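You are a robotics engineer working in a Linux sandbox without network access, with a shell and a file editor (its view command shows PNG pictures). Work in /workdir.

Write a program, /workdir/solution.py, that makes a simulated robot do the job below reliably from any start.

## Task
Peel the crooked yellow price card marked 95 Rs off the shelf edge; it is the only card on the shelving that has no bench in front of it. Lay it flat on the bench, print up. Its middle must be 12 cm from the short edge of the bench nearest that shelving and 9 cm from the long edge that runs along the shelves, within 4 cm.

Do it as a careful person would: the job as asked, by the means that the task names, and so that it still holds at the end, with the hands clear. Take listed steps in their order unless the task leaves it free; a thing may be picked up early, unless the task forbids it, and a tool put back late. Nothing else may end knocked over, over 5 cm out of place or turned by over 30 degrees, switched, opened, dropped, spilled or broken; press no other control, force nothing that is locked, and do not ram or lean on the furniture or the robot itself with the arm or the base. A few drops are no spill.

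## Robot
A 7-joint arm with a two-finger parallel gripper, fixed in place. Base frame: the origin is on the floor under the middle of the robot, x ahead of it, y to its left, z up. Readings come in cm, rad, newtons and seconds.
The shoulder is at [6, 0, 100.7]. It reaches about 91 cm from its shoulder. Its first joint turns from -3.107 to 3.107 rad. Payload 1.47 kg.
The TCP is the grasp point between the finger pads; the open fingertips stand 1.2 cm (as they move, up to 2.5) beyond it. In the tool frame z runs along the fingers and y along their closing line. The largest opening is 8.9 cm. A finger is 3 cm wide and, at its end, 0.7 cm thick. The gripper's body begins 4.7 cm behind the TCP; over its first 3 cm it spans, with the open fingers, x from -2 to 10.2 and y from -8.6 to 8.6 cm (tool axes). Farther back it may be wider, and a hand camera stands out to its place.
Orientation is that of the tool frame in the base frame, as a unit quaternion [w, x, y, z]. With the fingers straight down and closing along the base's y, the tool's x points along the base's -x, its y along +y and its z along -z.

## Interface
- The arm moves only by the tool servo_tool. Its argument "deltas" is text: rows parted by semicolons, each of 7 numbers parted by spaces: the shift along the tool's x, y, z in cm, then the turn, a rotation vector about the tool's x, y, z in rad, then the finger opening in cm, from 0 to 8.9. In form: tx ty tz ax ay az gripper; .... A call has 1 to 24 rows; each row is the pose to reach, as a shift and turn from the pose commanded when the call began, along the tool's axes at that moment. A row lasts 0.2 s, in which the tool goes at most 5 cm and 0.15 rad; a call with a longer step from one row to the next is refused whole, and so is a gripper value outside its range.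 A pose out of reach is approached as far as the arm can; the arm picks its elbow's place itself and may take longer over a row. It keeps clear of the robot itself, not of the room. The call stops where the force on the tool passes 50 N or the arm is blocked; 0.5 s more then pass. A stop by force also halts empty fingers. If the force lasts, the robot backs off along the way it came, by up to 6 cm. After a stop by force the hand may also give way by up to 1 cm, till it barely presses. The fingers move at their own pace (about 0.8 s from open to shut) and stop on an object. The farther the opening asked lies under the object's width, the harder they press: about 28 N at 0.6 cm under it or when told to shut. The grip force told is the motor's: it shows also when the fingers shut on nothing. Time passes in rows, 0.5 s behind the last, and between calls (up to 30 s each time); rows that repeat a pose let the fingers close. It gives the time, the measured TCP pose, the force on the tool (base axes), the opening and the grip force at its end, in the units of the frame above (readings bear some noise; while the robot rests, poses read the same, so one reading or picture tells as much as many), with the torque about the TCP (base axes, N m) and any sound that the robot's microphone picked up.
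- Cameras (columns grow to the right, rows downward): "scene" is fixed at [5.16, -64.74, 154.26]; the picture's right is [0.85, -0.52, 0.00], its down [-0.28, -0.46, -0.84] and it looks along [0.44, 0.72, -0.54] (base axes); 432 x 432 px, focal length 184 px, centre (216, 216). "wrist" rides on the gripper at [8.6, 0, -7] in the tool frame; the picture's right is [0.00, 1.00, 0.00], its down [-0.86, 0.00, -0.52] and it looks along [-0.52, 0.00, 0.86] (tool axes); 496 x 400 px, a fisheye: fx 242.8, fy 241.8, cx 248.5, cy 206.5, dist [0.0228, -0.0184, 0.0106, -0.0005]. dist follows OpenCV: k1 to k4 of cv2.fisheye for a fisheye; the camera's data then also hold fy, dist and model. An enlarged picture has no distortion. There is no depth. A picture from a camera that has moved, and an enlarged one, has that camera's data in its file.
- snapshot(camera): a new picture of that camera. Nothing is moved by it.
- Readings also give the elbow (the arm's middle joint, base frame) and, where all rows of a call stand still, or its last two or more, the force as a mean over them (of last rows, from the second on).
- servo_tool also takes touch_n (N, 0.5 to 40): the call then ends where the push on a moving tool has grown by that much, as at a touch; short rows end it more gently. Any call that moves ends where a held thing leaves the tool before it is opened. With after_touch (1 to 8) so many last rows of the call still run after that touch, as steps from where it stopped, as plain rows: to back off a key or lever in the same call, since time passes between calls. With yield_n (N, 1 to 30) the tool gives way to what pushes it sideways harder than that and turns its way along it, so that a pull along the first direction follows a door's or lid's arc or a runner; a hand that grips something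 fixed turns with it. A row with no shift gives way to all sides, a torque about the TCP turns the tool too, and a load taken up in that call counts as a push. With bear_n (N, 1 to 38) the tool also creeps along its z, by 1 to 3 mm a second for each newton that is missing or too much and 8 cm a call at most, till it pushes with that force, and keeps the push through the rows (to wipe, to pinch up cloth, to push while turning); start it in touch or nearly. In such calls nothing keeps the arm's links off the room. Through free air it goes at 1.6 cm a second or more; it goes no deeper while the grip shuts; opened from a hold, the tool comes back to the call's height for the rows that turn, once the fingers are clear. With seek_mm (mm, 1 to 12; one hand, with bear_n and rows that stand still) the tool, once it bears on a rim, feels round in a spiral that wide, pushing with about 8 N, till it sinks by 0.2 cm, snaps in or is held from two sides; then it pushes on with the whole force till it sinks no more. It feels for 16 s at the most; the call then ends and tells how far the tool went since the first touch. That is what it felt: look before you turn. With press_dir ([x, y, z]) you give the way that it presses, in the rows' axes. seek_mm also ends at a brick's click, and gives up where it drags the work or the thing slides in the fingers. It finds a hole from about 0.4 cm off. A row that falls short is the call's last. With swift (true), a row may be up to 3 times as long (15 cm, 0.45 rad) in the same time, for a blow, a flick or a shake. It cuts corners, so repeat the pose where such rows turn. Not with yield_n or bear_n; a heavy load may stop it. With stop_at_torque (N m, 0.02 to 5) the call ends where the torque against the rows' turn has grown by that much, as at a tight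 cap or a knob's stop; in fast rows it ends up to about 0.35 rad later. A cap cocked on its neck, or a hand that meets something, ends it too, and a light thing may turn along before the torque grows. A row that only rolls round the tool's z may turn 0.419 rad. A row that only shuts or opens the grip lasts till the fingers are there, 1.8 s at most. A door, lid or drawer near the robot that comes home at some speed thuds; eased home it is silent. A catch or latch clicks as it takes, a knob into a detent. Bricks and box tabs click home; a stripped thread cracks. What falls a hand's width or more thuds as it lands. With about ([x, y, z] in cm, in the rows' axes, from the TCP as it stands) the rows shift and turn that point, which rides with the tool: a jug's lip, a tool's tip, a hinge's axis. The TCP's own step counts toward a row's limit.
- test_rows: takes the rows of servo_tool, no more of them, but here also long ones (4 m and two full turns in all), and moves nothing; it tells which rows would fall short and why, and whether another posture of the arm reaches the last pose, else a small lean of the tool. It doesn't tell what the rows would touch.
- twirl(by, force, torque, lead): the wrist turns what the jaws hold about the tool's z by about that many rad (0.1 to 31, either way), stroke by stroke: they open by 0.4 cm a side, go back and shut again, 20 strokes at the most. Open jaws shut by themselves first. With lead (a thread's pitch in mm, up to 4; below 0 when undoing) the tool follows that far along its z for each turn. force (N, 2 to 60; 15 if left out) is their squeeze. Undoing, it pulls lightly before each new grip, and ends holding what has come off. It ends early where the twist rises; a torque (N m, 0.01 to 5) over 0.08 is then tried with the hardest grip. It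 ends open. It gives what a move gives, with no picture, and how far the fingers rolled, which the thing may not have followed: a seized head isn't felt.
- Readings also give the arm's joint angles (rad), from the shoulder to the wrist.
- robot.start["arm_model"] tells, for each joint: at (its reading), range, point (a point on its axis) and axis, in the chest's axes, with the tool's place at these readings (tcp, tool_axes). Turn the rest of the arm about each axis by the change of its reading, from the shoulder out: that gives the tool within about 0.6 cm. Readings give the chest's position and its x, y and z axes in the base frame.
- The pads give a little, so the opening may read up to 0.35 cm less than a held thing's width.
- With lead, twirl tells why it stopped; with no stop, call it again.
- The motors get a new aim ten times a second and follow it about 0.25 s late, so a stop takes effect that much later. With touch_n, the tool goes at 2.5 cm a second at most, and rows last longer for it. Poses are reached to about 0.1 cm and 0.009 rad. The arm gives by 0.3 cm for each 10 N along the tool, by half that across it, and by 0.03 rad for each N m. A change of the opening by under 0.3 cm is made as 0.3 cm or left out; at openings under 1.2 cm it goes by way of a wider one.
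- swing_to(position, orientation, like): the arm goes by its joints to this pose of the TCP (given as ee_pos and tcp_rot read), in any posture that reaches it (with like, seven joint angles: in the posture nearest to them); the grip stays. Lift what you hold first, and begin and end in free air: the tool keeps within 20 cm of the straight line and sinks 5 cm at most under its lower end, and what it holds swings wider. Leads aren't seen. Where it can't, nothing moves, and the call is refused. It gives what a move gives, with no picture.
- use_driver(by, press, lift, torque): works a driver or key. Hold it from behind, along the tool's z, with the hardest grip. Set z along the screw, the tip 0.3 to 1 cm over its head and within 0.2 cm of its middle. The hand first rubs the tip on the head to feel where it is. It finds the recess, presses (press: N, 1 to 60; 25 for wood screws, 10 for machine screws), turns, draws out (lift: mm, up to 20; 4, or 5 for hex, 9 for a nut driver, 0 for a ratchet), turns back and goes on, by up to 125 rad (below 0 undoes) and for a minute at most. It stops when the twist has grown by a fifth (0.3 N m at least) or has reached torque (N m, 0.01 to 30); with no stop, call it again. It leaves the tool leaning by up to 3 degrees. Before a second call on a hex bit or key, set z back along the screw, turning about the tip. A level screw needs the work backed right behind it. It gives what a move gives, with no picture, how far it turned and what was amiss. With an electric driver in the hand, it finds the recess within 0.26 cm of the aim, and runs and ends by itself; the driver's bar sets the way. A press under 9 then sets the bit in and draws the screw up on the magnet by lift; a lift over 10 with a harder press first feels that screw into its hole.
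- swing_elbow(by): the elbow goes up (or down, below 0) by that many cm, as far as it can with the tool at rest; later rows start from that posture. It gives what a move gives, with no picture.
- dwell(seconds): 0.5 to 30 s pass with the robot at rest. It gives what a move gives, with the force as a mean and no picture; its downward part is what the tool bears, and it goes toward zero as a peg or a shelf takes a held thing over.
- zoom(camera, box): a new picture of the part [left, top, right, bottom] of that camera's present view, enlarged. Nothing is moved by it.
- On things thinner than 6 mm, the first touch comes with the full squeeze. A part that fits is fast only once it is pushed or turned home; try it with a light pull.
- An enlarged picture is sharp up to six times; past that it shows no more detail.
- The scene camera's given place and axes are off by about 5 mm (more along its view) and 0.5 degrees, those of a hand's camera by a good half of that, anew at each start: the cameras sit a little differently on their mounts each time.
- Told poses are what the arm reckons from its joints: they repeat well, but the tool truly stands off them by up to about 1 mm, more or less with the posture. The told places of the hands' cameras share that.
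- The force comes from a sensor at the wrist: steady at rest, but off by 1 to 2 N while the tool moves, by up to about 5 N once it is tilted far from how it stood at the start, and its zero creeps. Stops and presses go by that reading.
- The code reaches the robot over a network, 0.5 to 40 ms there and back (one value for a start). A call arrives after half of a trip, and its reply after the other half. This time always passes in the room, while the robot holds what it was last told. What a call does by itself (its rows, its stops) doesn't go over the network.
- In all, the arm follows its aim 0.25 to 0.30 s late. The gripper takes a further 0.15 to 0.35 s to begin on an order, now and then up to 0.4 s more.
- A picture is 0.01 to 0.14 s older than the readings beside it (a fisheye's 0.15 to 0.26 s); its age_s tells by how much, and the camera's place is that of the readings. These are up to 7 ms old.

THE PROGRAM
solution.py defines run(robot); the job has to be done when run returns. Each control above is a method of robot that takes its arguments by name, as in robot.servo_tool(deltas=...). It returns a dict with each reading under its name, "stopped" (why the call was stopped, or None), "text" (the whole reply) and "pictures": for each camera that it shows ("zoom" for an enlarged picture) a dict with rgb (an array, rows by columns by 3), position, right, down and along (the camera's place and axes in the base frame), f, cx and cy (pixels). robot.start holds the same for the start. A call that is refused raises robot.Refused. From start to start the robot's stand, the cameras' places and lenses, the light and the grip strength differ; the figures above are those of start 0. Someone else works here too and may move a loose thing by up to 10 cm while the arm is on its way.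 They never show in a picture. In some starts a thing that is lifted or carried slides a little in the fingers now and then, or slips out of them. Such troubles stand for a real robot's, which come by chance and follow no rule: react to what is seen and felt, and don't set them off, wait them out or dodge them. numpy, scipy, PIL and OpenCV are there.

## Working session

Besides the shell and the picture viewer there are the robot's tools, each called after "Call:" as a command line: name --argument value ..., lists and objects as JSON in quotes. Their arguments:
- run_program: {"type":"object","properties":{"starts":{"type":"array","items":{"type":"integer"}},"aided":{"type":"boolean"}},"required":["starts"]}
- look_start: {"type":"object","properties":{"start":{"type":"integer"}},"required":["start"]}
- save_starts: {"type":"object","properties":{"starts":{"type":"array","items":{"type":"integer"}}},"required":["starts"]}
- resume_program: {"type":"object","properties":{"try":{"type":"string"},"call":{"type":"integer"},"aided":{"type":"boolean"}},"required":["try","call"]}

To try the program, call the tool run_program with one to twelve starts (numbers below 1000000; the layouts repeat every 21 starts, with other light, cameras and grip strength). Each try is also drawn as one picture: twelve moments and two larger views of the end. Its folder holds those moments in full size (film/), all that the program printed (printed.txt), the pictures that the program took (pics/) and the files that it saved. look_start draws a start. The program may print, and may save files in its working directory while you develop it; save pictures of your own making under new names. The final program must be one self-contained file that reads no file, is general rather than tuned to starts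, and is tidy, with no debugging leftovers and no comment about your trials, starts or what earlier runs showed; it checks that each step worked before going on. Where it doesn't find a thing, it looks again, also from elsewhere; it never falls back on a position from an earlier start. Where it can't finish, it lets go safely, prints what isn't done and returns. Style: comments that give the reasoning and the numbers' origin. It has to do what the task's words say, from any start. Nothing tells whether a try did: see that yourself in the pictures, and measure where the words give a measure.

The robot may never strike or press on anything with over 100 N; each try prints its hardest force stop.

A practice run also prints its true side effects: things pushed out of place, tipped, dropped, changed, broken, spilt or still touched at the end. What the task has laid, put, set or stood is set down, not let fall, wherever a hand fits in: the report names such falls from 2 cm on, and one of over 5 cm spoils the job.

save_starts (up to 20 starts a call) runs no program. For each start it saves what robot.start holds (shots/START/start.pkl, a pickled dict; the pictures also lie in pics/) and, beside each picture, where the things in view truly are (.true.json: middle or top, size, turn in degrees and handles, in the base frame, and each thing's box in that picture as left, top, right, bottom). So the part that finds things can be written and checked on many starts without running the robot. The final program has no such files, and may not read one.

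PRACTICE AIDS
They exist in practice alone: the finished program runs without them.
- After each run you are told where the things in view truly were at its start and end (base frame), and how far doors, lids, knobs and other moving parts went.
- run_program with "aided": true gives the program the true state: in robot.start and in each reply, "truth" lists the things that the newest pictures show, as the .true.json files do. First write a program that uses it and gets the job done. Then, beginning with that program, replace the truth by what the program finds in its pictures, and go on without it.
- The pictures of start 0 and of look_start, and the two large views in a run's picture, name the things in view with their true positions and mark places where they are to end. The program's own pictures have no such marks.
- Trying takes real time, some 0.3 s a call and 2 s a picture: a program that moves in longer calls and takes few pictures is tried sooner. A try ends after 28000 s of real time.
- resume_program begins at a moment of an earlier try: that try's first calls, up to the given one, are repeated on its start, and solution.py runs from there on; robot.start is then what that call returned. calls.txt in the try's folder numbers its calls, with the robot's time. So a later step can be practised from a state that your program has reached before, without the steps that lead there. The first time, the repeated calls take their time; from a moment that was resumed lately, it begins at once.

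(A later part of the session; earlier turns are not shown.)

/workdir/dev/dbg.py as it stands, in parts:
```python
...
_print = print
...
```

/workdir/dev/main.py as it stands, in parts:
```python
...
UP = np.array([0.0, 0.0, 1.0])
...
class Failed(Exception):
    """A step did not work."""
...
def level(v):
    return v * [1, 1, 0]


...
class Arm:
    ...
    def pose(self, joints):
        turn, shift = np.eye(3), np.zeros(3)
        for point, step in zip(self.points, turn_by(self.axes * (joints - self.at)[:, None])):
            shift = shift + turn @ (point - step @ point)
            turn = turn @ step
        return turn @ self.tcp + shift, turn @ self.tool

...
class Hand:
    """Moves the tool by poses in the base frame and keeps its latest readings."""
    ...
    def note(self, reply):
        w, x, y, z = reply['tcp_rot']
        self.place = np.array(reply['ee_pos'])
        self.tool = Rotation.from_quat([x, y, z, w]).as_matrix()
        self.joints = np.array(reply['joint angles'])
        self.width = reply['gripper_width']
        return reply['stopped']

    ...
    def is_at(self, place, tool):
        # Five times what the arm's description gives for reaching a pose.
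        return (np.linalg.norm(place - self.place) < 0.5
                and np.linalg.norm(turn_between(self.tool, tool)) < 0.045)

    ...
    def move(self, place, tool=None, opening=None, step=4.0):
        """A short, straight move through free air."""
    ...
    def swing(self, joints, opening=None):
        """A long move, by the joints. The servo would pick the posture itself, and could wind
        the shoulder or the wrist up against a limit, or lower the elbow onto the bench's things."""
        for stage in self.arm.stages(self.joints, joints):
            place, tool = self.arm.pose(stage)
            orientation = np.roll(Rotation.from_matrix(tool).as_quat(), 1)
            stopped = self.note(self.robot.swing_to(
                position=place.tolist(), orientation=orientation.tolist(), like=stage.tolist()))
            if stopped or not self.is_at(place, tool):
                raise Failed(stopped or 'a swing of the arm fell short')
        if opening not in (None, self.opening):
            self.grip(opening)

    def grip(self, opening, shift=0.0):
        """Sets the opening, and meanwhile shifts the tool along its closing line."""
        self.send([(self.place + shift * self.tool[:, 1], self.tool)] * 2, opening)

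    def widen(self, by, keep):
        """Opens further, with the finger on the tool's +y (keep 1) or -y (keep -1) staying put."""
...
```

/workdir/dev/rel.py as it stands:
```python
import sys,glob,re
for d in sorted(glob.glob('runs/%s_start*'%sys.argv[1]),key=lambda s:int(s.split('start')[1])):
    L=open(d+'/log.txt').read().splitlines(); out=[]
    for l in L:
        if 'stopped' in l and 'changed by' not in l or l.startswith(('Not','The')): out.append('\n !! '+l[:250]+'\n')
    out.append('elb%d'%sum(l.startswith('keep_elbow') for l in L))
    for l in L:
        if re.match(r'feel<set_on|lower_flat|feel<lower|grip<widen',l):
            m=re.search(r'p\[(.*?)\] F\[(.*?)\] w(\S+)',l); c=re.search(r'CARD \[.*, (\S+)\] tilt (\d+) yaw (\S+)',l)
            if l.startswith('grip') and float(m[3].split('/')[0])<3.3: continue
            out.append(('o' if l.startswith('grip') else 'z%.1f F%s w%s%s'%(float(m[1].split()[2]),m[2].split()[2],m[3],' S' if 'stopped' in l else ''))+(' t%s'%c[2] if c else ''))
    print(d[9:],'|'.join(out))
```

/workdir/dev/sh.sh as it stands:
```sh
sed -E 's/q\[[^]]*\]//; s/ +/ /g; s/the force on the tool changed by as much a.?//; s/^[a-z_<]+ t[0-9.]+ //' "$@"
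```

Call:
run_program --starts '[101,1005,210,27,211,26]' --aided true

```text
start 101: the program ran to its end; ended at 52 s after 45 calls; force stops 0; side effects: card end doesn't lie flat; picture: runs/034_start101/film.png
truly, at the start (base frame, cm): price card middle [60.5, 31.3, 125.3], turned -45.0 degrees; pricing bench top top [101.1, -47.3, 80.0], turned -45.0 degrees; spray bottle trigger middle [42.3, -12.2, 102.5], turned to -0.0 degrees (shut 0.0, open 20.0); spray bottle middle [45.6, -13.8, 93.5], turned -25.0 degrees; sponge middle [56.6, -24.0, 81.6]; price card middle [81.5, -24.5, 84.4], turned -45.0 degrees; price card middle [85.0, -21.0, 84.4], turned -45.0 degrees; card block middle [84.9, -21.2, 81.3], turned -45.0 degrees; blank price card middle [88.6, -17.5, 84.4], turned -45.0 degrees; stock card middle [72.1, -38.2, 80.0], turned -45.0 degrees
truly, at the end (base frame, cm): price card middle [60.5, 31.3, 125.3], turned -45.0 degrees; pricing bench top top [101.1, -47.3, 80.0], turned -45.0 degrees; toilet cleaner bottle middle [62.8, 41.2, 138.8], turned -39.0 degrees; nozzle cap middle [59.1, 48.0, 110.8], turned -35.0 degrees; toilet cleaner bottle middle [48.9, 56.4, 138.8], turned -42.0 degrees; nozzle cap middle [61.7, 42.1, 149.6], turned -39.0 degrees; toilet cleaner bottle middle [73.1, 32.5, 138.8], turned -37.0 degrees; nozzle cap middle [47.8, 57.4, 149.6], turned -42.0 degrees; toilet cleaner bottle middle [60.3, 47.2, 100.0], turned -35.0 degrees; bleach bottle middle [59.2, 61.0, 140.8], turned -15.0 degrees; toilet cleaner bottle middle [38.0, 68.1, 138.8], turned -49.0 degrees; nozzle cap middle [71.9, 33.4, 149.6], turned -37.0 degrees; bottle cap middle [59.2, 61.0, 152.1], turned -15.0 degrees
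truly, parts that move: spray bottle trigger turns from 0 (shut) to 20 (open) degrees: -0 at the start, -0 to -0 on the way, -0 at the end
Not done: peeling the card off and laying it (it found no way there; nothing moved).

start 1005: the program ran to its end; ended at 42 s after 40 calls; force stops 0; side effects: card end doesn't lie flat; picture: runs/034_start1005/film.png
truly, at the start (base frame, cm): price card middle [64.1, 34.8, 125.3], turned -45.0 degrees; pricing bench top top [104.7, -43.8, 80.0], turned -45.0 degrees; toilet cleaner bottle middle [63.8, 50.7, 100.0], turned -35.0 degrees; nozzle cap middle [62.6, 51.5, 110.8], turned -35.0 degrees; bath cleaner bottle middle [40.8, 71.0, 100.0], turned -48.0 degrees; nozzle cap middle [39.8, 72.0, 110.8], turned -48.0 degrees; bath cleaner bottle middle [52.0, 75.9, 100.0], turned -37.0 degrees; nozzle cap middle [50.9, 76.7, 110.8], turned -37.0 degrees
truly, at the end (base frame, cm): price card middle [64.1, 34.8, 125.3], turned -45.0 degrees; pricing bench top top [104.7, -43.8, 80.0], turned -45.0 degrees; toilet cleaner bottle middle [66.3, 44.8, 138.8], turned -39.0 degrees; nozzle cap middle [62.6, 51.5, 110.8], turned -35.0 degrees; toilet cleaner bottle middle [52.4, 60.0, 138.8], turned -42.0 degrees; nozzle cap middle [65.2, 45.7, 149.6], turned -39.0 degrees; toilet cleaner bottle middle [76.6, 36.1, 138.8], turned -37.0 degrees; toilet cleaner bottle middle [63.8, 50.7, 100.0], turned -35.0 degrees; nozzle cap middle [51.4, 60.9, 149.6], turned -42.0 degrees; bleach bottle middle [62.8, 64.5, 140.8], turned -15.0 degrees; toilet cleaner bottle middle [41.5, 71.7, 138.8], turned -49.0 degrees; nozzle cap middle [39.8, 72.0, 110.8], turned -48.0 degrees; nozzle cap middle [75.5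, 36.9, 149.6], turned -37.0 degrees; bath cleaner bottle middle [40.8, 71.0, 100.0], turned -48.0 degrees; nozzle cap middle [50.9, 76.7, 110.8], turned -37.0 degrees; bottle cap middle [62.8, 64.5, 152.1], turned -15.0 degrees
truly, parts that move: spray bottle trigger turns from 0 (shut) to 20 (open) degrees: -0 at the start, -0 to -0 on the way, -0 at the end
Not done: peeling the card off and laying it (it found no way there; nothing moved).

start 210: the program ran to its end; ended at 52 s after 46 calls; force stops 0; side effects: card end doesn't lie flat; picture: runs/034_start210/film.png
truly, at the start (base frame, cm): price card middle [57.0, 27.8, 125.3], turned -45.0 degrees; pricing bench top top [97.6, -50.9, 80.0], turned -45.0 degrees; spray bottle trigger middle [38.8, -15.8, 102.5], turned to -0.0 degrees (shut 0.0, open 20.0); spray bottle middle [42.1, -17.3, 93.5], turned -25.0 degrees; sponge middle [53.0, -27.6, 81.6]; hand wash pouch middle [90.7, 6.9, 103.1], turned -43.0 degrees; blank price card middle [85.0, -21.0, 84.4], turned -45.0 degrees; card block middle [81.3, -24.7, 81.3], turned -45.0 degrees; price card middle [88.7, -3.9, 125.5], turned -45.0 degrees; price card middle [93.3, -8.5, 86.8], turned -45.0 degrees
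truly, at the end (base frame, cm): price card middle [57.0, 27.8, 125.3], turned -45.0 degrees; pricing bench top top [97.6, -50.9, 80.0], turned -45.0 degrees; toilet cleaner bottle middle [59.3, 37.7, 138.8], turned -39.0 degrees; nozzle cap middle [55.5, 44.4, 110.8], turned -35.0 degrees; toilet cleaner bottle middle [45.4, 52.9, 138.8], turned -42.0 degrees; nozzle cap middle [58.2, 38.6, 149.6], turned -39.0 degrees; toilet cleaner bottle middle [69.5, 29.0, 138.8], turned -37.0 degrees; toilet cleaner bottle middle [56.7, 43.6, 100.0], turned -35.0 degrees; bleach bottle middle [55.7, 57.4, 140.8], turned -15.0 degrees; nozzle cap middle [32.8, 64.9, 110.8], turned -48.0 degrees; nozzle cap middle [68.4, 29.9, 149.6], turned -37.0 degrees; bath cleaner bottle middle [33.7, 63.9, 100.0], turned -48.0 degrees
truly, parts that move: spray bottle trigger turns from 0 (shut) to 20 (open) degrees: -0 at the start, -0 to -0 on the way, -0 at the end
Not done: peeling the card off and laying it (it found no way there; nothing moved).

start 27: the program ran to its end; ended at 54 s after 47 calls; force stops 0; side effects: card end doesn't lie flat; picture: runs/034_start27/film.png
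truly, at the start (base frame, cm): price card middle [57.0, 27.8, 125.3], turned -45.0 degrees; pricing bench top top [97.6, -50.9, 80.0], turned -45.0 degrees; spray bottle trigger middle [38.8, -15.8, 102.5], turned to -0.0 degrees (shut 0.0, open 20.0); spray bottle middle [42.1, -17.3, 93.5], turned -25.0 degrees; sponge middle [53.0, -27.6, 81.6]
truly, at the end (base frame, cm): price card middle [57.0, 27.8, 125.3], turned -45.0 degrees; pricing bench top top [97.6, -50.9, 80.0], turned -45.0 degrees; toilet cleaner bottle middle [59.3, 37.7, 138.8], turned -39.0 degrees; nozzle cap middle [55.6, 44.4, 110.8], turned -35.0 degrees; toilet cleaner bottle middle [45.4, 52.9, 138.8], turned -42.0 degrees; nozzle cap middle [58.2, 38.6, 149.6], turned -39.0 degrees; toilet cleaner bottle middle [69.5, 29.0, 138.8], turned -37.0 degrees; toilet cleaner bottle middle [56.7, 43.6, 100.0], turned -35.0 degrees; bleach bottle middle [55.7, 57.4, 140.8], turned -15.0 degrees; nozzle cap middle [68.4, 29.8, 149.6], turned -37.0 degrees
truly, parts that move: spray bottle trigger turns from 0 (shut) to 20 (open) degrees: -0 at the start, -0 to -0 on the way, -0 at the end
Not done: peeling the card off and laying it (it found no way there; nothing moved).

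start 211: the program ran to its end; ended at 44 s after 39 calls; force stops 0; side effects: card end doesn't lie flat; picture: runs/034_start211/film.png
truly, at the start (base frame, cm): price card middle [64.1, 34.8, 125.3], turned -45.0 degrees; pricing bench top top [104.7, -43.8, 80.0], turned -45.0 degrees; nozzle cap middle [62.6, 51.5, 110.8], turned -35.0 degrees; toilet cleaner bottle middle [63.8, 50.7, 100.0], turned -35.0 degrees; bath cleaner bottle middle [40.8, 70.9, 100.0], turned -48.0 degrees; toilet cleaner bottle middle [52.4, 60.0, 138.8], turned -42.0 degrees; nozzle cap middle [50.9, 76.7, 110.8], turned -37.0 degrees; toilet cleaner bottle middle [66.4, 44.7, 138.8], turned -39.0 degrees; bath cleaner bottle middle [52.1, 75.8, 100.0], turned -37.0 degrees; toilet cleaner bottle middle [41.5, 71.7, 138.8], turned -49.0 degrees
truly, at the end (base frame, cm): price card middle [64.1, 34.8, 125.3], turned -45.0 degrees; pricing bench top top [104.7, -43.8, 80.0], turned -45.0 degrees; toilet cleaner bottle middle [66.4, 44.7, 138.8], turned -39.0 degrees; nozzle cap middle [62.6, 51.5, 110.8], turned -35.0 degrees; toilet cleaner bottle middle [52.4, 60.0, 138.8], turned -42.0 degrees; nozzle cap middle [65.3, 45.6, 149.6], turned -39.0 degrees; toilet cleaner bottle middle [76.6, 36.0, 138.8], turned -37.0 degrees; toilet cleaner bottle middle [63.8, 50.7, 100.0], turned -35.0 degrees; nozzle cap middle [51.4, 60.9, 149.6], turned -42.0 degrees; bleach bottle middle [62.8, 64.5, 140.8], turned -15.0 degrees; toilet cleaner bottle middle [41.5, 71.7, 138.8], turned -49.0 degrees; nozzle cap middle [75.5, 36.9, 149.6], turned -37.0 degrees; bath cleaner bottle middle [40.8, 70.9, 100.0], turned -48.0 degrees
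truly, parts that move: spray bottle trigger turns from 0 (shut) to 20 (open) degrees: -0 at the start, -0 to -0 on the way, -0 at the end
Not done: peeling the card off and laying it (it found no way there; nothing moved).

start 26: the program ran to its end; ended at 43 s after 40 calls; force stops 0; side effects: card end doesn't lie flat; picture: runs/034_start26/film.png
truly, at the start (base frame, cm): price card middle [60.5, 31.3, 125.3], turned -45.0 degrees; pricing bench top top [101.1, -47.3, 80.0], turned -45.0 degrees; nozzle cap middle [59.1, 48.0, 110.8], turned -35.0 degrees; toilet cleaner bottle middle [60.3, 47.2, 100.0], turned -35.0 degrees; bath cleaner bottle middle [37.2, 67.4, 100.0], turned -48.0 degrees; nozzle cap middle [36.3, 68.5, 110.8], turned -48.0 degrees; toilet cleaner bottle middle [48.9, 56.4, 138.8], turned -42.0 degrees; nozzle cap middle [47.4, 73.2, 110.8], turned -37.0 degrees; bath cleaner bottle middle [48.5, 72.3, 100.0], turned -37.0 degrees
truly, at the end (base frame, cm): price card middle [60.5, 31.3, 125.3], turned -45.0 degrees; pricing bench top top [101.1, -47.3, 80.0], turned -45.0 degrees; toilet cleaner bottle middle [62.8, 41.2, 138.8], turned -39.0 degrees; nozzle cap middle [59.1, 48.0, 110.8], turned -35.0 degrees; toilet cleaner bottle middle [48.9, 56.4, 138.8], turned -42.0 degrees; nozzle cap middle [61.7, 42.1, 149.6], turned -39.0 degrees; toilet cleaner bottle middle [73.1, 32.5, 138.8], turned -37.0 degrees; toilet cleaner bottle middle [60.3, 47.2, 100.0], turned -35.0 degrees; nozzle cap middle [47.8, 57.4, 149.6], turned -42.0 degrees; bleach bottle middle [59.2, 61.0, 140.8], turned -15.0 degrees; toilet cleaner bottle middle [38.0, 68.1, 138.8], turned -49.0 degrees; nozzle cap middle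 [36.3, 68.5, 110.8], turned -48.0 degrees; nozzle cap middle [71.9, 33.4, 149.6], turned -37.0 degrees; bath cleaner bottle middle [37.2, 67.4, 100.0], turned -48.0 degrees; nozzle cap middle [47.4, 73.2, 110.8], turned -37.0 degrees; bottle cap middle [59.2, 61.0, 152.1], turned -15.0 degrees
truly, parts that move: spray bottle trigger turns from 0 (shut) to 20 (open) degrees: -0 at the start, -0 to -0 on the way, -0 at the end
Not done: peeling the card off and laying it (it found no way there; nothing moved).
```

```bash
cd /workdir; sed -E 's/ CARD \[/ C[/; s/ tilt.*//; s/F\[[^]]*\]//; s/ +/ /g; s/the force on the tool changed by as much a.?//' runs/033_start210/log.txt | cut -c1-150 | grep -v CARDFIT | tail -42; python3 dev/rel.py 033 | cut -c1-200 | head -30
```

```text
sed: can't read runs/033_start210/log.txt: No such file or directory
```

```bash
cd /workdir && sed -E 's/ CARD \[.*//; s/F\[[^]]*\]//; s/ +/ /g; s/the force on the tool changed by as much a.?//' runs/034_start26/log.txt | cut -c1-150 | grep -v CARDFIT | tail -12; tail -8 runs/034_start26/calls.txt
```

```text
move<feel_height t21.9 p[67.58 2.3 86.32] w0.00/22 q[ 0.01 0.59 0.04 1.52 -0.03 1.03 -2.27] 
feel<feel_height t25.6 p[67.61 2.39 82.4 ] w0.00/22 q[ 0.01 0.64 0.04 1.56 -0.04 0.94 -2.27] stopped in row 16: the force on the tool changed by as mu
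move<feel_height t26.5 p[67.65 2.38 86.38] w0.00/21 q[-0. 0.59 0.05 1.52 -0.03 1.03 -2.27] 
move<feel_height t29.1 p[ 59.71 1.96 107.92] w0.00/21 q[-0.03 0.21 0.07 1.45 -0.01 1.48 -2.28] 
swing<look_from t30.8 p[ 44.41 24.3 132.86] w0.00/21 q[ 0.74 -0.58 -0.05 1.99 -0.42 0.82 -2.8 ] 
grip<swing t33.5 p[ 44.48 24.26 132.94] w8.88/0 q[ 0.75 -0.58 -0.06 1.99 -0.42 0.82 -2.81] 
swing<look_from t36.0 p[ 44.67 26.59 130.69] w8.88/0 q[ 0.78 -0.55 0.01 2.06 -0.76 0.8 -2.24] 
swing<look_from t37.4 p[ 44.79 28.98 128.45] w8.88/0 q[ 0.8 -0.53 0.04 2.15 -1.11 0.74 -1.68] 
swing<measure_card t40.3 p[ 45.43 28.64 123.42] w8.88/0 q[ 0.91 -0.09 0.24 1.93 -1.4 1.64 -1.44] 
Not done: peeling the card off and laying it (it found no way there; nothing moved).
grip<withdraw t41.3 p[ 45.39 28.61 123.41] w8.88/0 q[ 0.91 -0.09 0.24 1.93 -1.4 1.64 -1.44] 
move<withdraw t43.0 p[ 40.25 31.6 124.12] w8.88/0 q[ 0.97 -0.05 0.33 1.87 -1.36 1.79 -1.44] 
32 36.0 s swing_to
33 37.4 s swing_to
34 38.4 s dwell
35 38.4 s snapshot
36 38.4 s zoom
37 40.3 s swing_to
38 41.3 s servo_tool
39 43.0 s servo_tool
```

```bash
cd /workdir && cat > dev/x8.py <<'EOF'

def _run(robot):
    hand = Hand(robot)
    hand.move(level(hand.place) + 122 * UP)
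    def sw(j):
        j = np.array(j); p, t = hand.arm.pose(j); x, y, z, w = Rotation.from_matrix(t).as_quat()
        try:
            r = robot.swing_to(position=p.tolist(), orientation=[w, x, y, z], like=j.tolist())
        except robot.Refused as e:
            _print('REFUSED', j, p); return False
        hand.note(r); _print('ok', j, p, np.abs(hand.joints - j).max().round(2)); return True
    for q1 in (0.2, 0.9):
        mid = [q1, -0.09, 0.24, 1.93, -1.4, 1.64, -1.44]
        hand.swing(np.array(mid))
        for j in ([q1, 0.45, 0.22, 1.78, -1.9, 2.16, -1.09], [q1, 0.35, 0.22, 1.8, -1.8, 2.05, -1.15], [q1, 0.25, 0.22, 1.8, -1.7, 1.9, -1.25], [q1 - 0.1, 0.05, 0.19, 2.2, -2.0, 1.87, -0.95]):
            if sw(j): sw(mid)
EOF
cat dev/main.py dev/dbg.py dev/x8.py > solution.py
```

```text
(no output)
```

Call:
run_program --starts '[1005]' --aided true

```text
start 1005: the program ran to its end; ended at 13 s after 14 calls; force stops 0; side effects: card end doesn't lie flat; picture: runs/035_start1005/film.png
truly, at the start (base frame, cm): price card middle [64.1, 34.8, 125.3], turned -45.0 degrees; pricing bench top top [104.7, -43.8, 80.0], turned -45.0 degrees; toilet cleaner bottle middle [63.8, 50.7, 100.0], turned -35.0 degrees; nozzle cap middle [62.6, 51.5, 110.8], turned -35.0 degrees; bath cleaner bottle middle [40.8, 71.0, 100.0], turned -48.0 degrees; nozzle cap middle [39.8, 72.0, 110.8], turned -48.0 degrees; bath cleaner bottle middle [52.0, 75.9, 100.0], turned -37.0 degrees; nozzle cap middle [50.9, 76.7, 110.8], turned -37.0 degrees
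truly, at the end (base frame, cm): price card middle [64.1, 34.8, 125.3], turned -45.0 degrees; pricing bench top top [104.7, -43.8, 80.0], turned -45.0 degrees; toilet cleaner bottle middle [66.3, 44.8, 138.8], turned -39.0 degrees; nozzle cap middle [62.6, 51.5, 110.8], turned -35.0 degrees; toilet cleaner bottle middle [76.6, 36.1, 138.8], turned -37.0 degrees; toilet cleaner bottle middle [52.4, 60.0, 138.8], turned -42.0 degrees; nozzle cap middle [65.2, 45.7, 149.6], turned -39.0 degrees; toilet cleaner bottle middle [63.8, 50.7, 100.0], turned -35.0 degrees; nozzle cap middle [75.5, 36.9, 149.6], turned -37.0 degrees; nozzle cap middle [51.4, 60.9, 149.6], turned -42.0 degrees; spray bottle trigger middle [45.8, -8.7, 102.5], turned to -0.0 degrees (shut 0.0, open 20.0); bleach bottle middle [62.8, 64.5, 140.8], turned -15.0 degrees
truly, parts that move: spray bottle trigger turns from 0 (shut) to 20 (open) degrees: -0 at the start, -0 to -0 on the way, -0 at the end
REFUSED [ 0.2   0.45  0.22  1.78 -1.9   2.16 -1.09] [ 60.19  -4.57 118.93]
REFUSED [ 0.2   0.35  0.22  1.8  -1.8   2.05 -1.15] [ 59.57  -5.49 119.98]
ok [ 0.2   0.25  0.22  1.8  -1.7   1.9  -1.25] [ 59.8   -5.58 121.04] 0.04
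ok [ 0.2  -0.09  0.24  1.93 -1.4   1.64 -1.44] [ 54.59  -4.02 123.44] 0.03
REFUSED [ 0.1   0.05  0.19  2.2  -2.    1.87 -0.95] [ 55.85  -9.85 122.39]
REFUSED [ 0.9   0.45  0.22  1.78 -1.9   2.16 -1.09] [ 50.39  31.41 118.93]
REFUSED [ 0.9   0.35  0.22  1.8  -1.8   2.05 -1.15] [ 50.5   30.3  119.98]
ok [ 0.9   0.25  0.22  1.8  -1.7   1.9  -1.25] [ 50.74  30.38 121.04] 0.01
ok [ 0.9  -0.09  0.24  1.93 -1.4   1.64 -1.44] [ 45.75  28.22 123.44] 0.01
REFUSED [ 0.8   0.05  0.19  2.2  -2.    1.87 -0.95] [ 50.47  24.58 122.39]
```

```bash
cd /workdir && python3 - <<'EOF'
s = open('dev/main.py').read()
i, j = s.index("            stopped = self.note(self.robot.swing_to("), s.index("        if opening not in (None")
s = s[:i] + '''            try:
                stopped = self.note(self.robot.swing_to(
                    position=place.tolist(), orientation=orientation.tolist(), like=stage.tolist()))
            except self.robot.Refused:
                # The servo bends the wrist further than a swing may, and one stage is too short
                # for the posture to drift much.
                stopped = None
            if stopped:
                raise Failed(stopped)
            if not self.is_at(place, tool):
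                self.move(place, tool)
''' + s[j:]
open('dev/main.py', 'w').write(s)
EOF
awk 'length>100' dev/main.py; cat dev/main.py dev/dbg.py > solution.py; sed -n '/def swing/,/def grip/p' dev/main.py
```

```text
    def swing(self, joints, opening=None):
        """A long move, by the joints. The servo would pick the posture itself, and could wind
        the shoulder or the wrist up against a limit, or lower the elbow onto the bench's things."""
        for stage in self.arm.stages(self.joints, joints):
            place, tool = self.arm.pose(stage)
            orientation = np.roll(Rotation.from_matrix(tool).as_quat(), 1)
            try:
                stopped = self.note(self.robot.swing_to(
                    position=place.tolist(), orientation=orientation.tolist(), like=stage.tolist()))
            except self.robot.Refused:
                # The servo bends the wrist further than a swing may, and one stage is too short
                # for the posture to drift much.
                stopped = None
            if stopped:
                raise Failed(stopped)
            if not self.is_at(place, tool):
                self.move(place, tool)
        if opening not in (None, self.opening):
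            self.grip(opening)

    def grip(self, opening, shift=0.0):
```

Call:
run_program --starts '[101,1005,210]' --aided true

```text
start 101: the program ran to its end; ended at 108 s after 74 calls; force stops 0; side effects: none; picture: runs/036_start101/film.png
truly, at the start (base frame, cm): price card middle [60.5, 31.3, 125.3], turned -45.0 degrees; pricing bench top top [101.1, -47.3, 80.0], turned -45.0 degrees; spray bottle trigger middle [42.3, -12.2, 102.5], turned to -0.0 degrees (shut 0.0, open 20.0); spray bottle middle [45.6, -13.8, 93.5], turned -25.0 degrees; sponge middle [56.6, -24.0, 81.6]; price card middle [81.5, -24.5, 84.4], turned -45.0 degrees; price card middle [85.0, -21.0, 84.4], turned -45.0 degrees; card block middle [84.9, -21.2, 81.3], turned -45.0 degrees; blank price card middle [88.6, -17.5, 84.4], turned -45.0 degrees; stock card middle [72.1, -38.2, 80.0], turned -45.0 degrees
truly, at the end (base frame, cm): price card middle [70.9, 4.3, 80.0], turned 3.0 degrees; spray bottle middle [45.6, -13.8, 93.5], turned -25.0 degrees; hand wash pouch middle [94.3, 10.4, 103.1], turned -43.0 degrees; sponge middle [56.6, -24.0, 81.6]; price card middle [85.0, -21.0, 84.4], turned -45.0 degrees; blank price card middle [88.6, -17.5, 84.4], turned -45.0 degrees; price card middle [81.5, -24.5, 84.4], turned -45.0 degrees; price card middle [96.8, -5.0, 86.8], turned -45.0 degrees; card block middle [84.9, -21.2, 81.3], turned -45.0 degrees
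truly, parts that move: spray bottle trigger turns from 0 (shut) to 20 (open) degrees: -0 at the start, -0 to -0 on the way, -0 at the end
Done: the card lies flat and print up, 0.3 cm from its place.

start 1005: the program ran to its end; ended at 97 s after 69 calls; force stops 0; side effects: none; picture: runs/036_start1005/film.png
truly, at the start (base frame, cm): price card middle [64.1, 34.8, 125.3], turned -45.0 degrees; pricing bench top top [104.7, -43.8, 80.0], turned -45.0 degrees; toilet cleaner bottle middle [63.8, 50.7, 100.0], turned -35.0 degrees; nozzle cap middle [62.6, 51.5, 110.8], turned -35.0 degrees; bath cleaner bottle middle [40.8, 71.0, 100.0], turned -48.0 degrees; nozzle cap middle [39.8, 72.0, 110.8], turned -48.0 degrees; bath cleaner bottle middle [52.0, 75.9, 100.0], turned -37.0 degrees; nozzle cap middle [50.9, 76.7, 110.8], turned -37.0 degrees
truly, at the end (base frame, cm): price card middle [73.6, 7.2, 80.0], turned 6.0 degrees; spray bottle trigger middle [45.8, -8.7, 102.5], turned to -0.0 degrees (shut 0.0, open 20.0); spray bottle middle [49.1, -10.2, 93.5], turned -25.0 degrees; sponge middle [60.1, -20.5, 81.6]; hand wash pouch middle [97.8, 14.0, 103.1], turned -43.0 degrees; price card middle [88.6, -17.5, 84.4], turned -45.0 degrees; price card middle [85.0, -21.0, 84.4], turned -45.0 degrees; blank price card middle [92.1, -13.9, 84.4], turned -45.0 degrees; card block middle [88.4, -17.6, 81.3], turned -45.0 degrees; price card middle [95.8, 3.2, 125.5], turned -45.0 degrees; price card middle [100.4, -1.4, 86.8], turned -45.0 degrees
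truly, parts that move: spray bottle trigger turns from 0 (shut) to 20 (open) degrees: -0 at the start, -0 to -0 on the way, -0 at the end
Done: the card lies flat and print up, 0.6 cm from its place.

start 210: the program ran to its end; ended at 104 s after 73 calls; force stops 0; side effects: card end was dropped, not set down; price card was let fall 5 cm into its place; picture: runs/036_start210/film.png
truly, at the start (base frame, cm): price card middle [57.0, 27.8, 125.3], turned -45.0 degrees; pricing bench top top [97.6, -50.9, 80.0], turned -45.0 degrees; spray bottle trigger middle [38.8, -15.8, 102.5], turned to -0.0 degrees (shut 0.0, open 20.0); spray bottle middle [42.1, -17.3, 93.5], turned -25.0 degrees; sponge middle [53.0, -27.6, 81.6]; hand wash pouch middle [90.7, 6.9, 103.1], turned -43.0 degrees; blank price card middle [85.0, -21.0, 84.4], turned -45.0 degrees; card block middle [81.3, -24.7, 81.3], turned -45.0 degrees; price card middle [88.7, -3.9, 125.5], turned -45.0 degrees; price card middle [93.3, -8.5, 86.8], turned -45.0 degrees
truly, at the end (base frame, cm): price card middle [70.9, 0.3, 80.0], turned 5.0 degrees; pricing bench top top [97.6, -50.9, 80.0], turned -45.0 degrees; spray bottle middle [42.1, -17.3, 93.5], turned -25.0 degrees; hand wash pouch middle [90.7, 6.9, 103.1], turned -43.0 degrees; sponge middle [53.0, -27.6, 81.6]; price card middle [81.5, -24.5, 84.4], turned -45.0 degrees; blank price card middle [85.0, -21.0, 84.4], turned -45.0 degrees; price card middle [78.0, -28.1, 84.4], turned -45.0 degrees; price card middle [88.7, -3.9, 125.5], turned -45.0 degrees; price card middle [93.3, -8.5, 86.8], turned -45.0 degrees; card block middle [81.3, -24.7, 81.3], turned -45.0 degrees
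truly, parts that move: spray bottle trigger turns from 0 (shut) to 20 (open) degrees: -0 at the start, -0 to -0 on the way, -0 at the end
Done: the card lies flat and print up, 3.7 cm from its place.
```

```bash
cd /workdir; sed -E 's/ CARD \[/ C[/; s/ yaw.*//; s/F\[[^]]*\]//; s/ +/ /g; s/the force on the tool changed by as much a.?//' runs/036_start210/log.txt | cut -c1-150 | grep -v CARDFIT | tail -32
```

```text
move<feel_height t35.2 p[64.38 -2.06 86.41] w0.00/22 q[-0.19 0.49 0.18 1.7 -0.1 0.96 -2.31] C[81.5, -24.5, 84.4] tilt 86
move<feel_height t37.1 p[ 56.29 -1.72 108.05] w0.00/22 q[-0.23 0.08 0.21 1.62 -0.02 1.44 -2.37] C[57.0, 27.8, 125.3] tilt 90
swing<look_from t38.6 p[ 48.76 9.39 120.67] w0.00/22 q[ 0.3 -0.46 0.01 1.98 -0.2 1.15 -2.62] C[57.0, 27.8, 125.3] tilt 90
swing<look_from t39.9 p[ 41.43 20.51 133.39] w0.00/22 q[ 0.8 -0.73 -0.11 2.06 -0.4 0.87 -2.8 ] C[57.0, 27.8, 125.3] tilt 90
grip<swing t41.9 p[ 41.43 20.51 133.39] w8.89/0 q[ 0.8 -0.73 -0.11 2.06 -0.39 0.87 -2.8 ] C[57.0, 27.8, 125.3] tilt 90
swing<look_from t44.5 p[ 41.56 22.92 131.09] w8.89/0 q[ 0.81 -0.71 -0.02 2.16 -0.72 0.82 -2.26] C[57.0, 27.8, 125.3] tilt 90
swing<look_from t45.9 p[ 41.66 25.31 128.87] w8.89/0 q[ 0.81 -0.7 0.02 2.27 -1.04 0.73 -1.75] C[57.0, 27.8, 125.3] tilt 90
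swing<measure_card t48.9 p[ 42.31 24.96 123.93] w8.89/0 q[ 0.87 -0.24 0.29 2.04 -1.32 1.64 -1.47] C[57.0, 27.8, 125.3] tilt 90
move<swing t50.7 p[ 42.95 24.77 118.74] w8.89/0 q[ 0.84 0.2 0.35 2.14 -1.75 2.24 -0.95] C[57.0, 27.8, 125.3] tilt 90
grip<swing t52.5 p[ 42.96 24.74 118.73] w2.45/0 q[ 0.84 0.2 0.35 2.14 -1.75 2.24 -0.95] C[57.0, 27.8, 125.3] tilt 90
move<pinch t55.3 p[ 51.26 33.44 119.02] w2.45/0 q[ 0.86 0.51 0.29 1.69 -1.94 2.16 -1.13] C[57.0, 27.8, 125.3] tilt 90
feel<pinch t57.9 p[ 54.46 30.29 121.22] w2.45/0 q[ 0.79 0.44 0.26 1.73 -1.97 2.06 -1.14] C[57.0, 27.8, 125.3] tilt 90
grip<pinch t59.6 p[ 54.45 30.27 121.23] w0.07/22 q[ 0.79 0.44 0.26 1.73 -1.97 2.06 -1.14] C[57.0, 27.8, 125.2] tilt 90
peel<take_off t63.2 p[ 52.85 28.05 121.18] w0.07/22 q[ 0.73 0.16 0.27 2.08 -2.02 1.84 -0.96] C[56.0, 26.3, 125.2] tilt 90
peel<take_off t66.8 p[ 43.04 18.13 121.28] w0.07/23 q[ 0.76 -0.3 0.3 2.56 -1.88 1.81 -0.91] C[46.2, 16.4, 125.3] tilt 90
swing<set_on_edge t68.5 p[ 48.85 9.8 118.62] w0.07/22 q[ 0.52 -0.2 0.24 2.04 -1.17 1.63 -0.36] C[50.4, 4.7, 118.2] tilt 138
swing<set_on_edge t70.3 p[ 54.53 1.51 115.91] w0.07/23 q[ 0.29 -0.13 -0.02 1.76 -0.52 1.38 0.46] C[54.1, -0.6, 111.0] tilt 113
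swing<set_on_edge t72.3 p[ 60.2 -6.77 113.22] w0.07/23 q[-0.04 -0.2 -0.1 2.03 0.08 0.7 1.4 ] C[63.1, -4.9, 109.1] tilt 55
swing<set_on_edge t73.6 p[66.01 -1.18 98.22] w0.07/22 q[ 0.01 0.09 -0.02 2.15 0.01 0.28 1.56] C[68.9, 0.7, 94.1] tilt 55
move<set_on_edge t75.0 p[65.92 -1.14 91.78] w0.07/22 q[ 0.01 0.21 -0.02 2.22 0.03 0.11 1.55] C[68.8, 0.8, 87.7] tilt 55
feel<set_on_edge t79.2 p[65.93 -1.26 88.2 ] w0.07/22 q[-0.01 0.29 -0.01 2.23 0.04 0.01 1.53] C[68.9, 0.6, 84.1] tilt 55
grip<widen t80.7 p[66.61 -1.23 88.65] w1.48/0 q[-0. 0.29 -0.01 2.21 0.04 0.03 1.54] C[70.9, 0.3, 80.0] tilt 0
grip<widen t81.7 p[67.17 -1.29 89.05] w2.99/0 q[-0. 0.3 -0.01 2.18 0.04 0.05 1.53] C[70.9, 0.3, 80.0] tilt 0
lower_flat<lay_down t86.1 p[63.67 -1.03 83.55] w2.99/0 q[ 0.02 0.35 -0.04 2.14 0.03 0.29 1.55] C[70.9, 0.3, 80.0] tilt 0
lower_flat<lay_down t91.5 p[63.84 -1.15 82.97] w2.99/0 q[-0.02 0.57 -0.01 1.64 0.01 1.02 1.57] C[70.9, 0.3, 80.0] tilt 0
feel<lower_flat t93.3 p[63.92 -1.18 82.65] w2.99/0 q[-0.02 0.58 -0.01 1.64 0.01 1.01 1.57] stopped in row 6: C[70.9, 0.3, 80.0] tilt 0
grip<widen t94.8 p[63.53 -1.18 82.63] w3.56/0 q[-0.02 0.57 -0.01 1.66 0.01 1. 1.57] C[70.9, 0.3, 80.0] tilt 0
grip<widen t96.3 p[63.24 -1.17 82.63] w4.18/0 q[-0.02 0.56 -0.01 1.67 0.01 1. 1.57] C[70.9, 0.3, 80.0] tilt 0
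move<lower_flat t99.5 p[63.26 -1.17 88.72] w4.18/0 q[-0.01 0.48 -0.01 1.61 0.01 1.14 1.57] C[70.9, 0.3, 80.0] tilt 0
swing<lying_card t100.8 p[ 59.18 -1.31 101.96] w4.18/0 q[-0.01 0.11 -0.02 1.78 0. 1.16 1.53] C[70.9, 0.3, 80.0] tilt 0
grip<swing t102.4 p[ 59.19 -1.31 101.96] w8.89/0 q[-0.01 0.11 -0.02 1.78 0. 1.16 1.53] C[70.9, 0.3, 80.0] tilt 0
Done: the card lies flat and print up, 3.7 cm from its place.
```

```bash
cd /workdir && cat dev/rel.py; for f in runs/0{17,18,21,22,23,26,28,36}_*/log.txt; do echo -n "$(echo $f | cut -d/ -f2) "; grep -E -A2 '^feel<set_on_edge' $f | sed -E 's/.*w([0-9.]+)\/([0-9]+) q\[[^]]*\] (stopped)?.*CARD \[[^,]*,[^,]*, ([0-9.]+)\] tilt ([0-9]+) yaw ([-0-9.]+) tool (.*)/\3 g\2 z\4 t\5 \7|/; s/ +/ /g' | tr '\n' ' '; echo; done | cut -c1-170; grep -n '' runs/036_start210/calls.txt | sed -n 56,64p
```

```text
import sys,glob,re
for d in sorted(glob.glob('runs/%s_start*'%sys.argv[1]),key=lambda s:int(s.split('start')[1])):
    L=open(d+'/log.txt').read().splitlines(); out=[]
    for l in L:
        if 'stopped' in l and 'changed by' not in l or l.startswith(('Not','The')): out.append('\n !! '+l[:250]+'\n')
    out.append('elb%d'%sum(l.startswith('keep_elbow') for l in L))
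    for l in L:
        if re.match(r'feel<set_on|lower_flat|feel<lower|grip<widen',l):
            m=re.search(r'p\[(.*?)\] F\[(.*?)\] w(\S+)',l); c=re.search(r'CARD \[.*, (\S+)\] tilt (\d+) yaw (\S+)',l)
            if l.startswith('grip') and float(m[3].split('/')[0])<3.3: continue
            out.append(('o' if l.startswith('grip') else 'z%.1f F%s w%s%s'%(float(m[1].split()[2]),m[2].split()[2],m[3],' S' if 'stopped' in l else ''))+(' t%s'%c[2] if c else ''))
    print(d[9:],'|'.join(out))
017_start1 
017_start10 
017_start11 
017_start12 
017_start2 
017_start3 
017_start4 
017_start5 
017_start6 
017_start7 
017_start8 
017_start9 
018_start13 
018_start14 
018_start15 
018_start16 
018_start17 
018_start18 
018_start19 
018_start21 
018_start22 
018_start23 
018_start24 
018_start25 
021_start13  g23 z84.2 t55 [-2.1 0.05 4.99]|  g0 z84.1 t54 [-1.96 0.6 5.26]|  g0 z84.1 t54 [-1.95 1.34 5.26]| 
021_start15  g17 z84.2 t55 [-1.88 0.05 4.92]|  g0 z84.2 t57 [-1.81 0.74 4.99]|  g0 z84.2 t58 [-1.83 1.57 4.91]| 
021_start16  g23 z84.1 t55 [-1.95 0.08 5.05]|  g0 z84.1 t55 [-1.98 0.78 5.12]|  g0 z84.1 t56 [-1.99 1.62 5.13]| 
021_start19  g23 z84.1 t55 [-2.06 0.08 5.02]|  g0 z84.1 t54 [-1.92 0.52 5.28]|  g0 z84.1 t54 [-1.93 1.28 5.24]| 
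021_start21  g23 z84.3 t55 [-1.97 0.01 4.82]|  g0 z84.1 t55 [-1.87 0.78 5.07]|  g0 z84.2 t56 [-1.87 1.5 4.9 ]| 
021_start22  g23 z84.3 t55 [-2.14 -0.04 4.78]|  g0 z84.2 t58 [-2.14 0.75 4.88]|  g0 z84.2 t58 [-2.17 1.5 4.87]| 
021_start24  g24 z84.1 t55 [-1.98 0.07 5.07]|  g0 z84.2 t56 [-2.07 0.74 5.14]|  g0 z84.1 t56 [-2.08 1.57 5.04]| 
021_start25  g23 z84.2 t55 [-2.17 0.02 4.97]|  g0 z84.1 t57 [-2.18 0.83 5.04]|  g0 z84.2 t58 [-2.14 1.52 4.96]| 
022_start13  g24 z84.2 t55 [-2.09 -0.01 4.87]|  g0 z84.1 t55 [-2.09 0.7 5. ]|  g0 z84.2 t57 [-2.09 1.53 4.95]| 
022_start16  g23 z84.3 t55 [-1.95 0.09 4.9 ]|  g0 z84.2 t58 [-1.97 0.96 4.94]|  g0 z84.2 t58 [-2. 1.72 4.94]| 
022_start18  g15 z84.1 t55 [-1.96 -0.13 5.02]|  g0 z84.0 t55 [-2.01 0.57 5.15]|  g0 z84.0 t55 [-2.04 1.36 5.12]| 
022_start26  g24 z84.3 t55 [-2.07 -0.06 4.9 ]|  g0 z84.1 t56 [-2.03 0.68 5.16]|  g0 z84.1 t56 [-2.01 1.46 5.06]| 
022_start27  g23 z84.5 t55 [-2.01 -0.13 4.75]|  g0 z84.3 t58 [-1.9 0.79 4.99]|  g0 z84.3 t59 [-1.86 1.54 4.94]| 
022_start28  g24 z84.2 t55 [-1.77 -0.01 4.92]|  g0 z84.1 t54 [-1.83 0.65 5.07]|  g0 z84.1 t56 [-1.98 1.49 4.98]| 
023_start13  g24 z84.2 t55 [-2.13 -0.03 4.88]|  g0 z84.2 t57 [-2.06 0.74 4.9 ]|  g0 z84.2 t58 [-2.06 1.55 4.85]| 
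023_start26 stopped g23 z84.4 t55 [-1.61 -0.07 5.61]|  g0 z84.4 t54 [-1.53 0.51 5.74]|  g0 z84.4 t54 [-1.61 1.32 5.67]| 
026_start13 
026_start26  g23 z84.1 t55 [-2.2 -0.11 5.04]|  g0 z84.0 t54 [-2.22 0.59 5.16]|  g0 z84.0 t55 [-2.2 1.43 5.07]| 
026_start27  g23 z84.2 t55 [-1.99 0.02 4.96]|  g0 z84.2 t58 [-2.08 0.88 4.96]|  g0 z84.2 t58 [-2.11 1.6 4.95]| 
028_start1005  g23 z84.2 t55 [-1.65 -0.12 5.06]|  g0 z84.1 t56 [-1.73 0.67 5.15]|  g0 z84.1 t56 [-1.7 1.47 5.1 ]| 
028_start101 
028_start102  g23 z84.2 t55 [-1.97 -0.09 4.88]|  g0 z84.1 t55 [-1.94 0.67 5.06]|  g0 z84.2 t57 [-1.98 1.43 4.92]| 
036_start1005  g24 z84.2 t55 [-1.84 -0.12 4.99]|  g0 z84.1 t57 [-1.85 0.72 5.1 ]|  g0 z84.2 t57 [-1.84 1.5 4.96]| 
036_start101  g23 z84.1 t55 [-2.03 0.05 5.03]|  g0 z84.1 t56 [-2.06 0.73 5.11]|  g0 z84.1 t56 [-2.13 1.53 5.05]| 
036_start210  g22 z84.1 t55 [-1.92 -0.05 5.04]|  g0 z80.0 t0 [-1.61 1.48 9.53]|  g0 z80.0 t0 [-1.66 2.17 9.53]| 
56:56 72.3 s swing_to
57:57 73.6 s swing_to
58:58 75.0 s servo_tool
59:59 79.2 s servo_tool
60:60 80.7 s servo_tool
61:61 81.7 s servo_tool
62:62 86.1 s servo_tool
63:63 91.5 s servo_tool
64:64 93.3 s servo_tool
```

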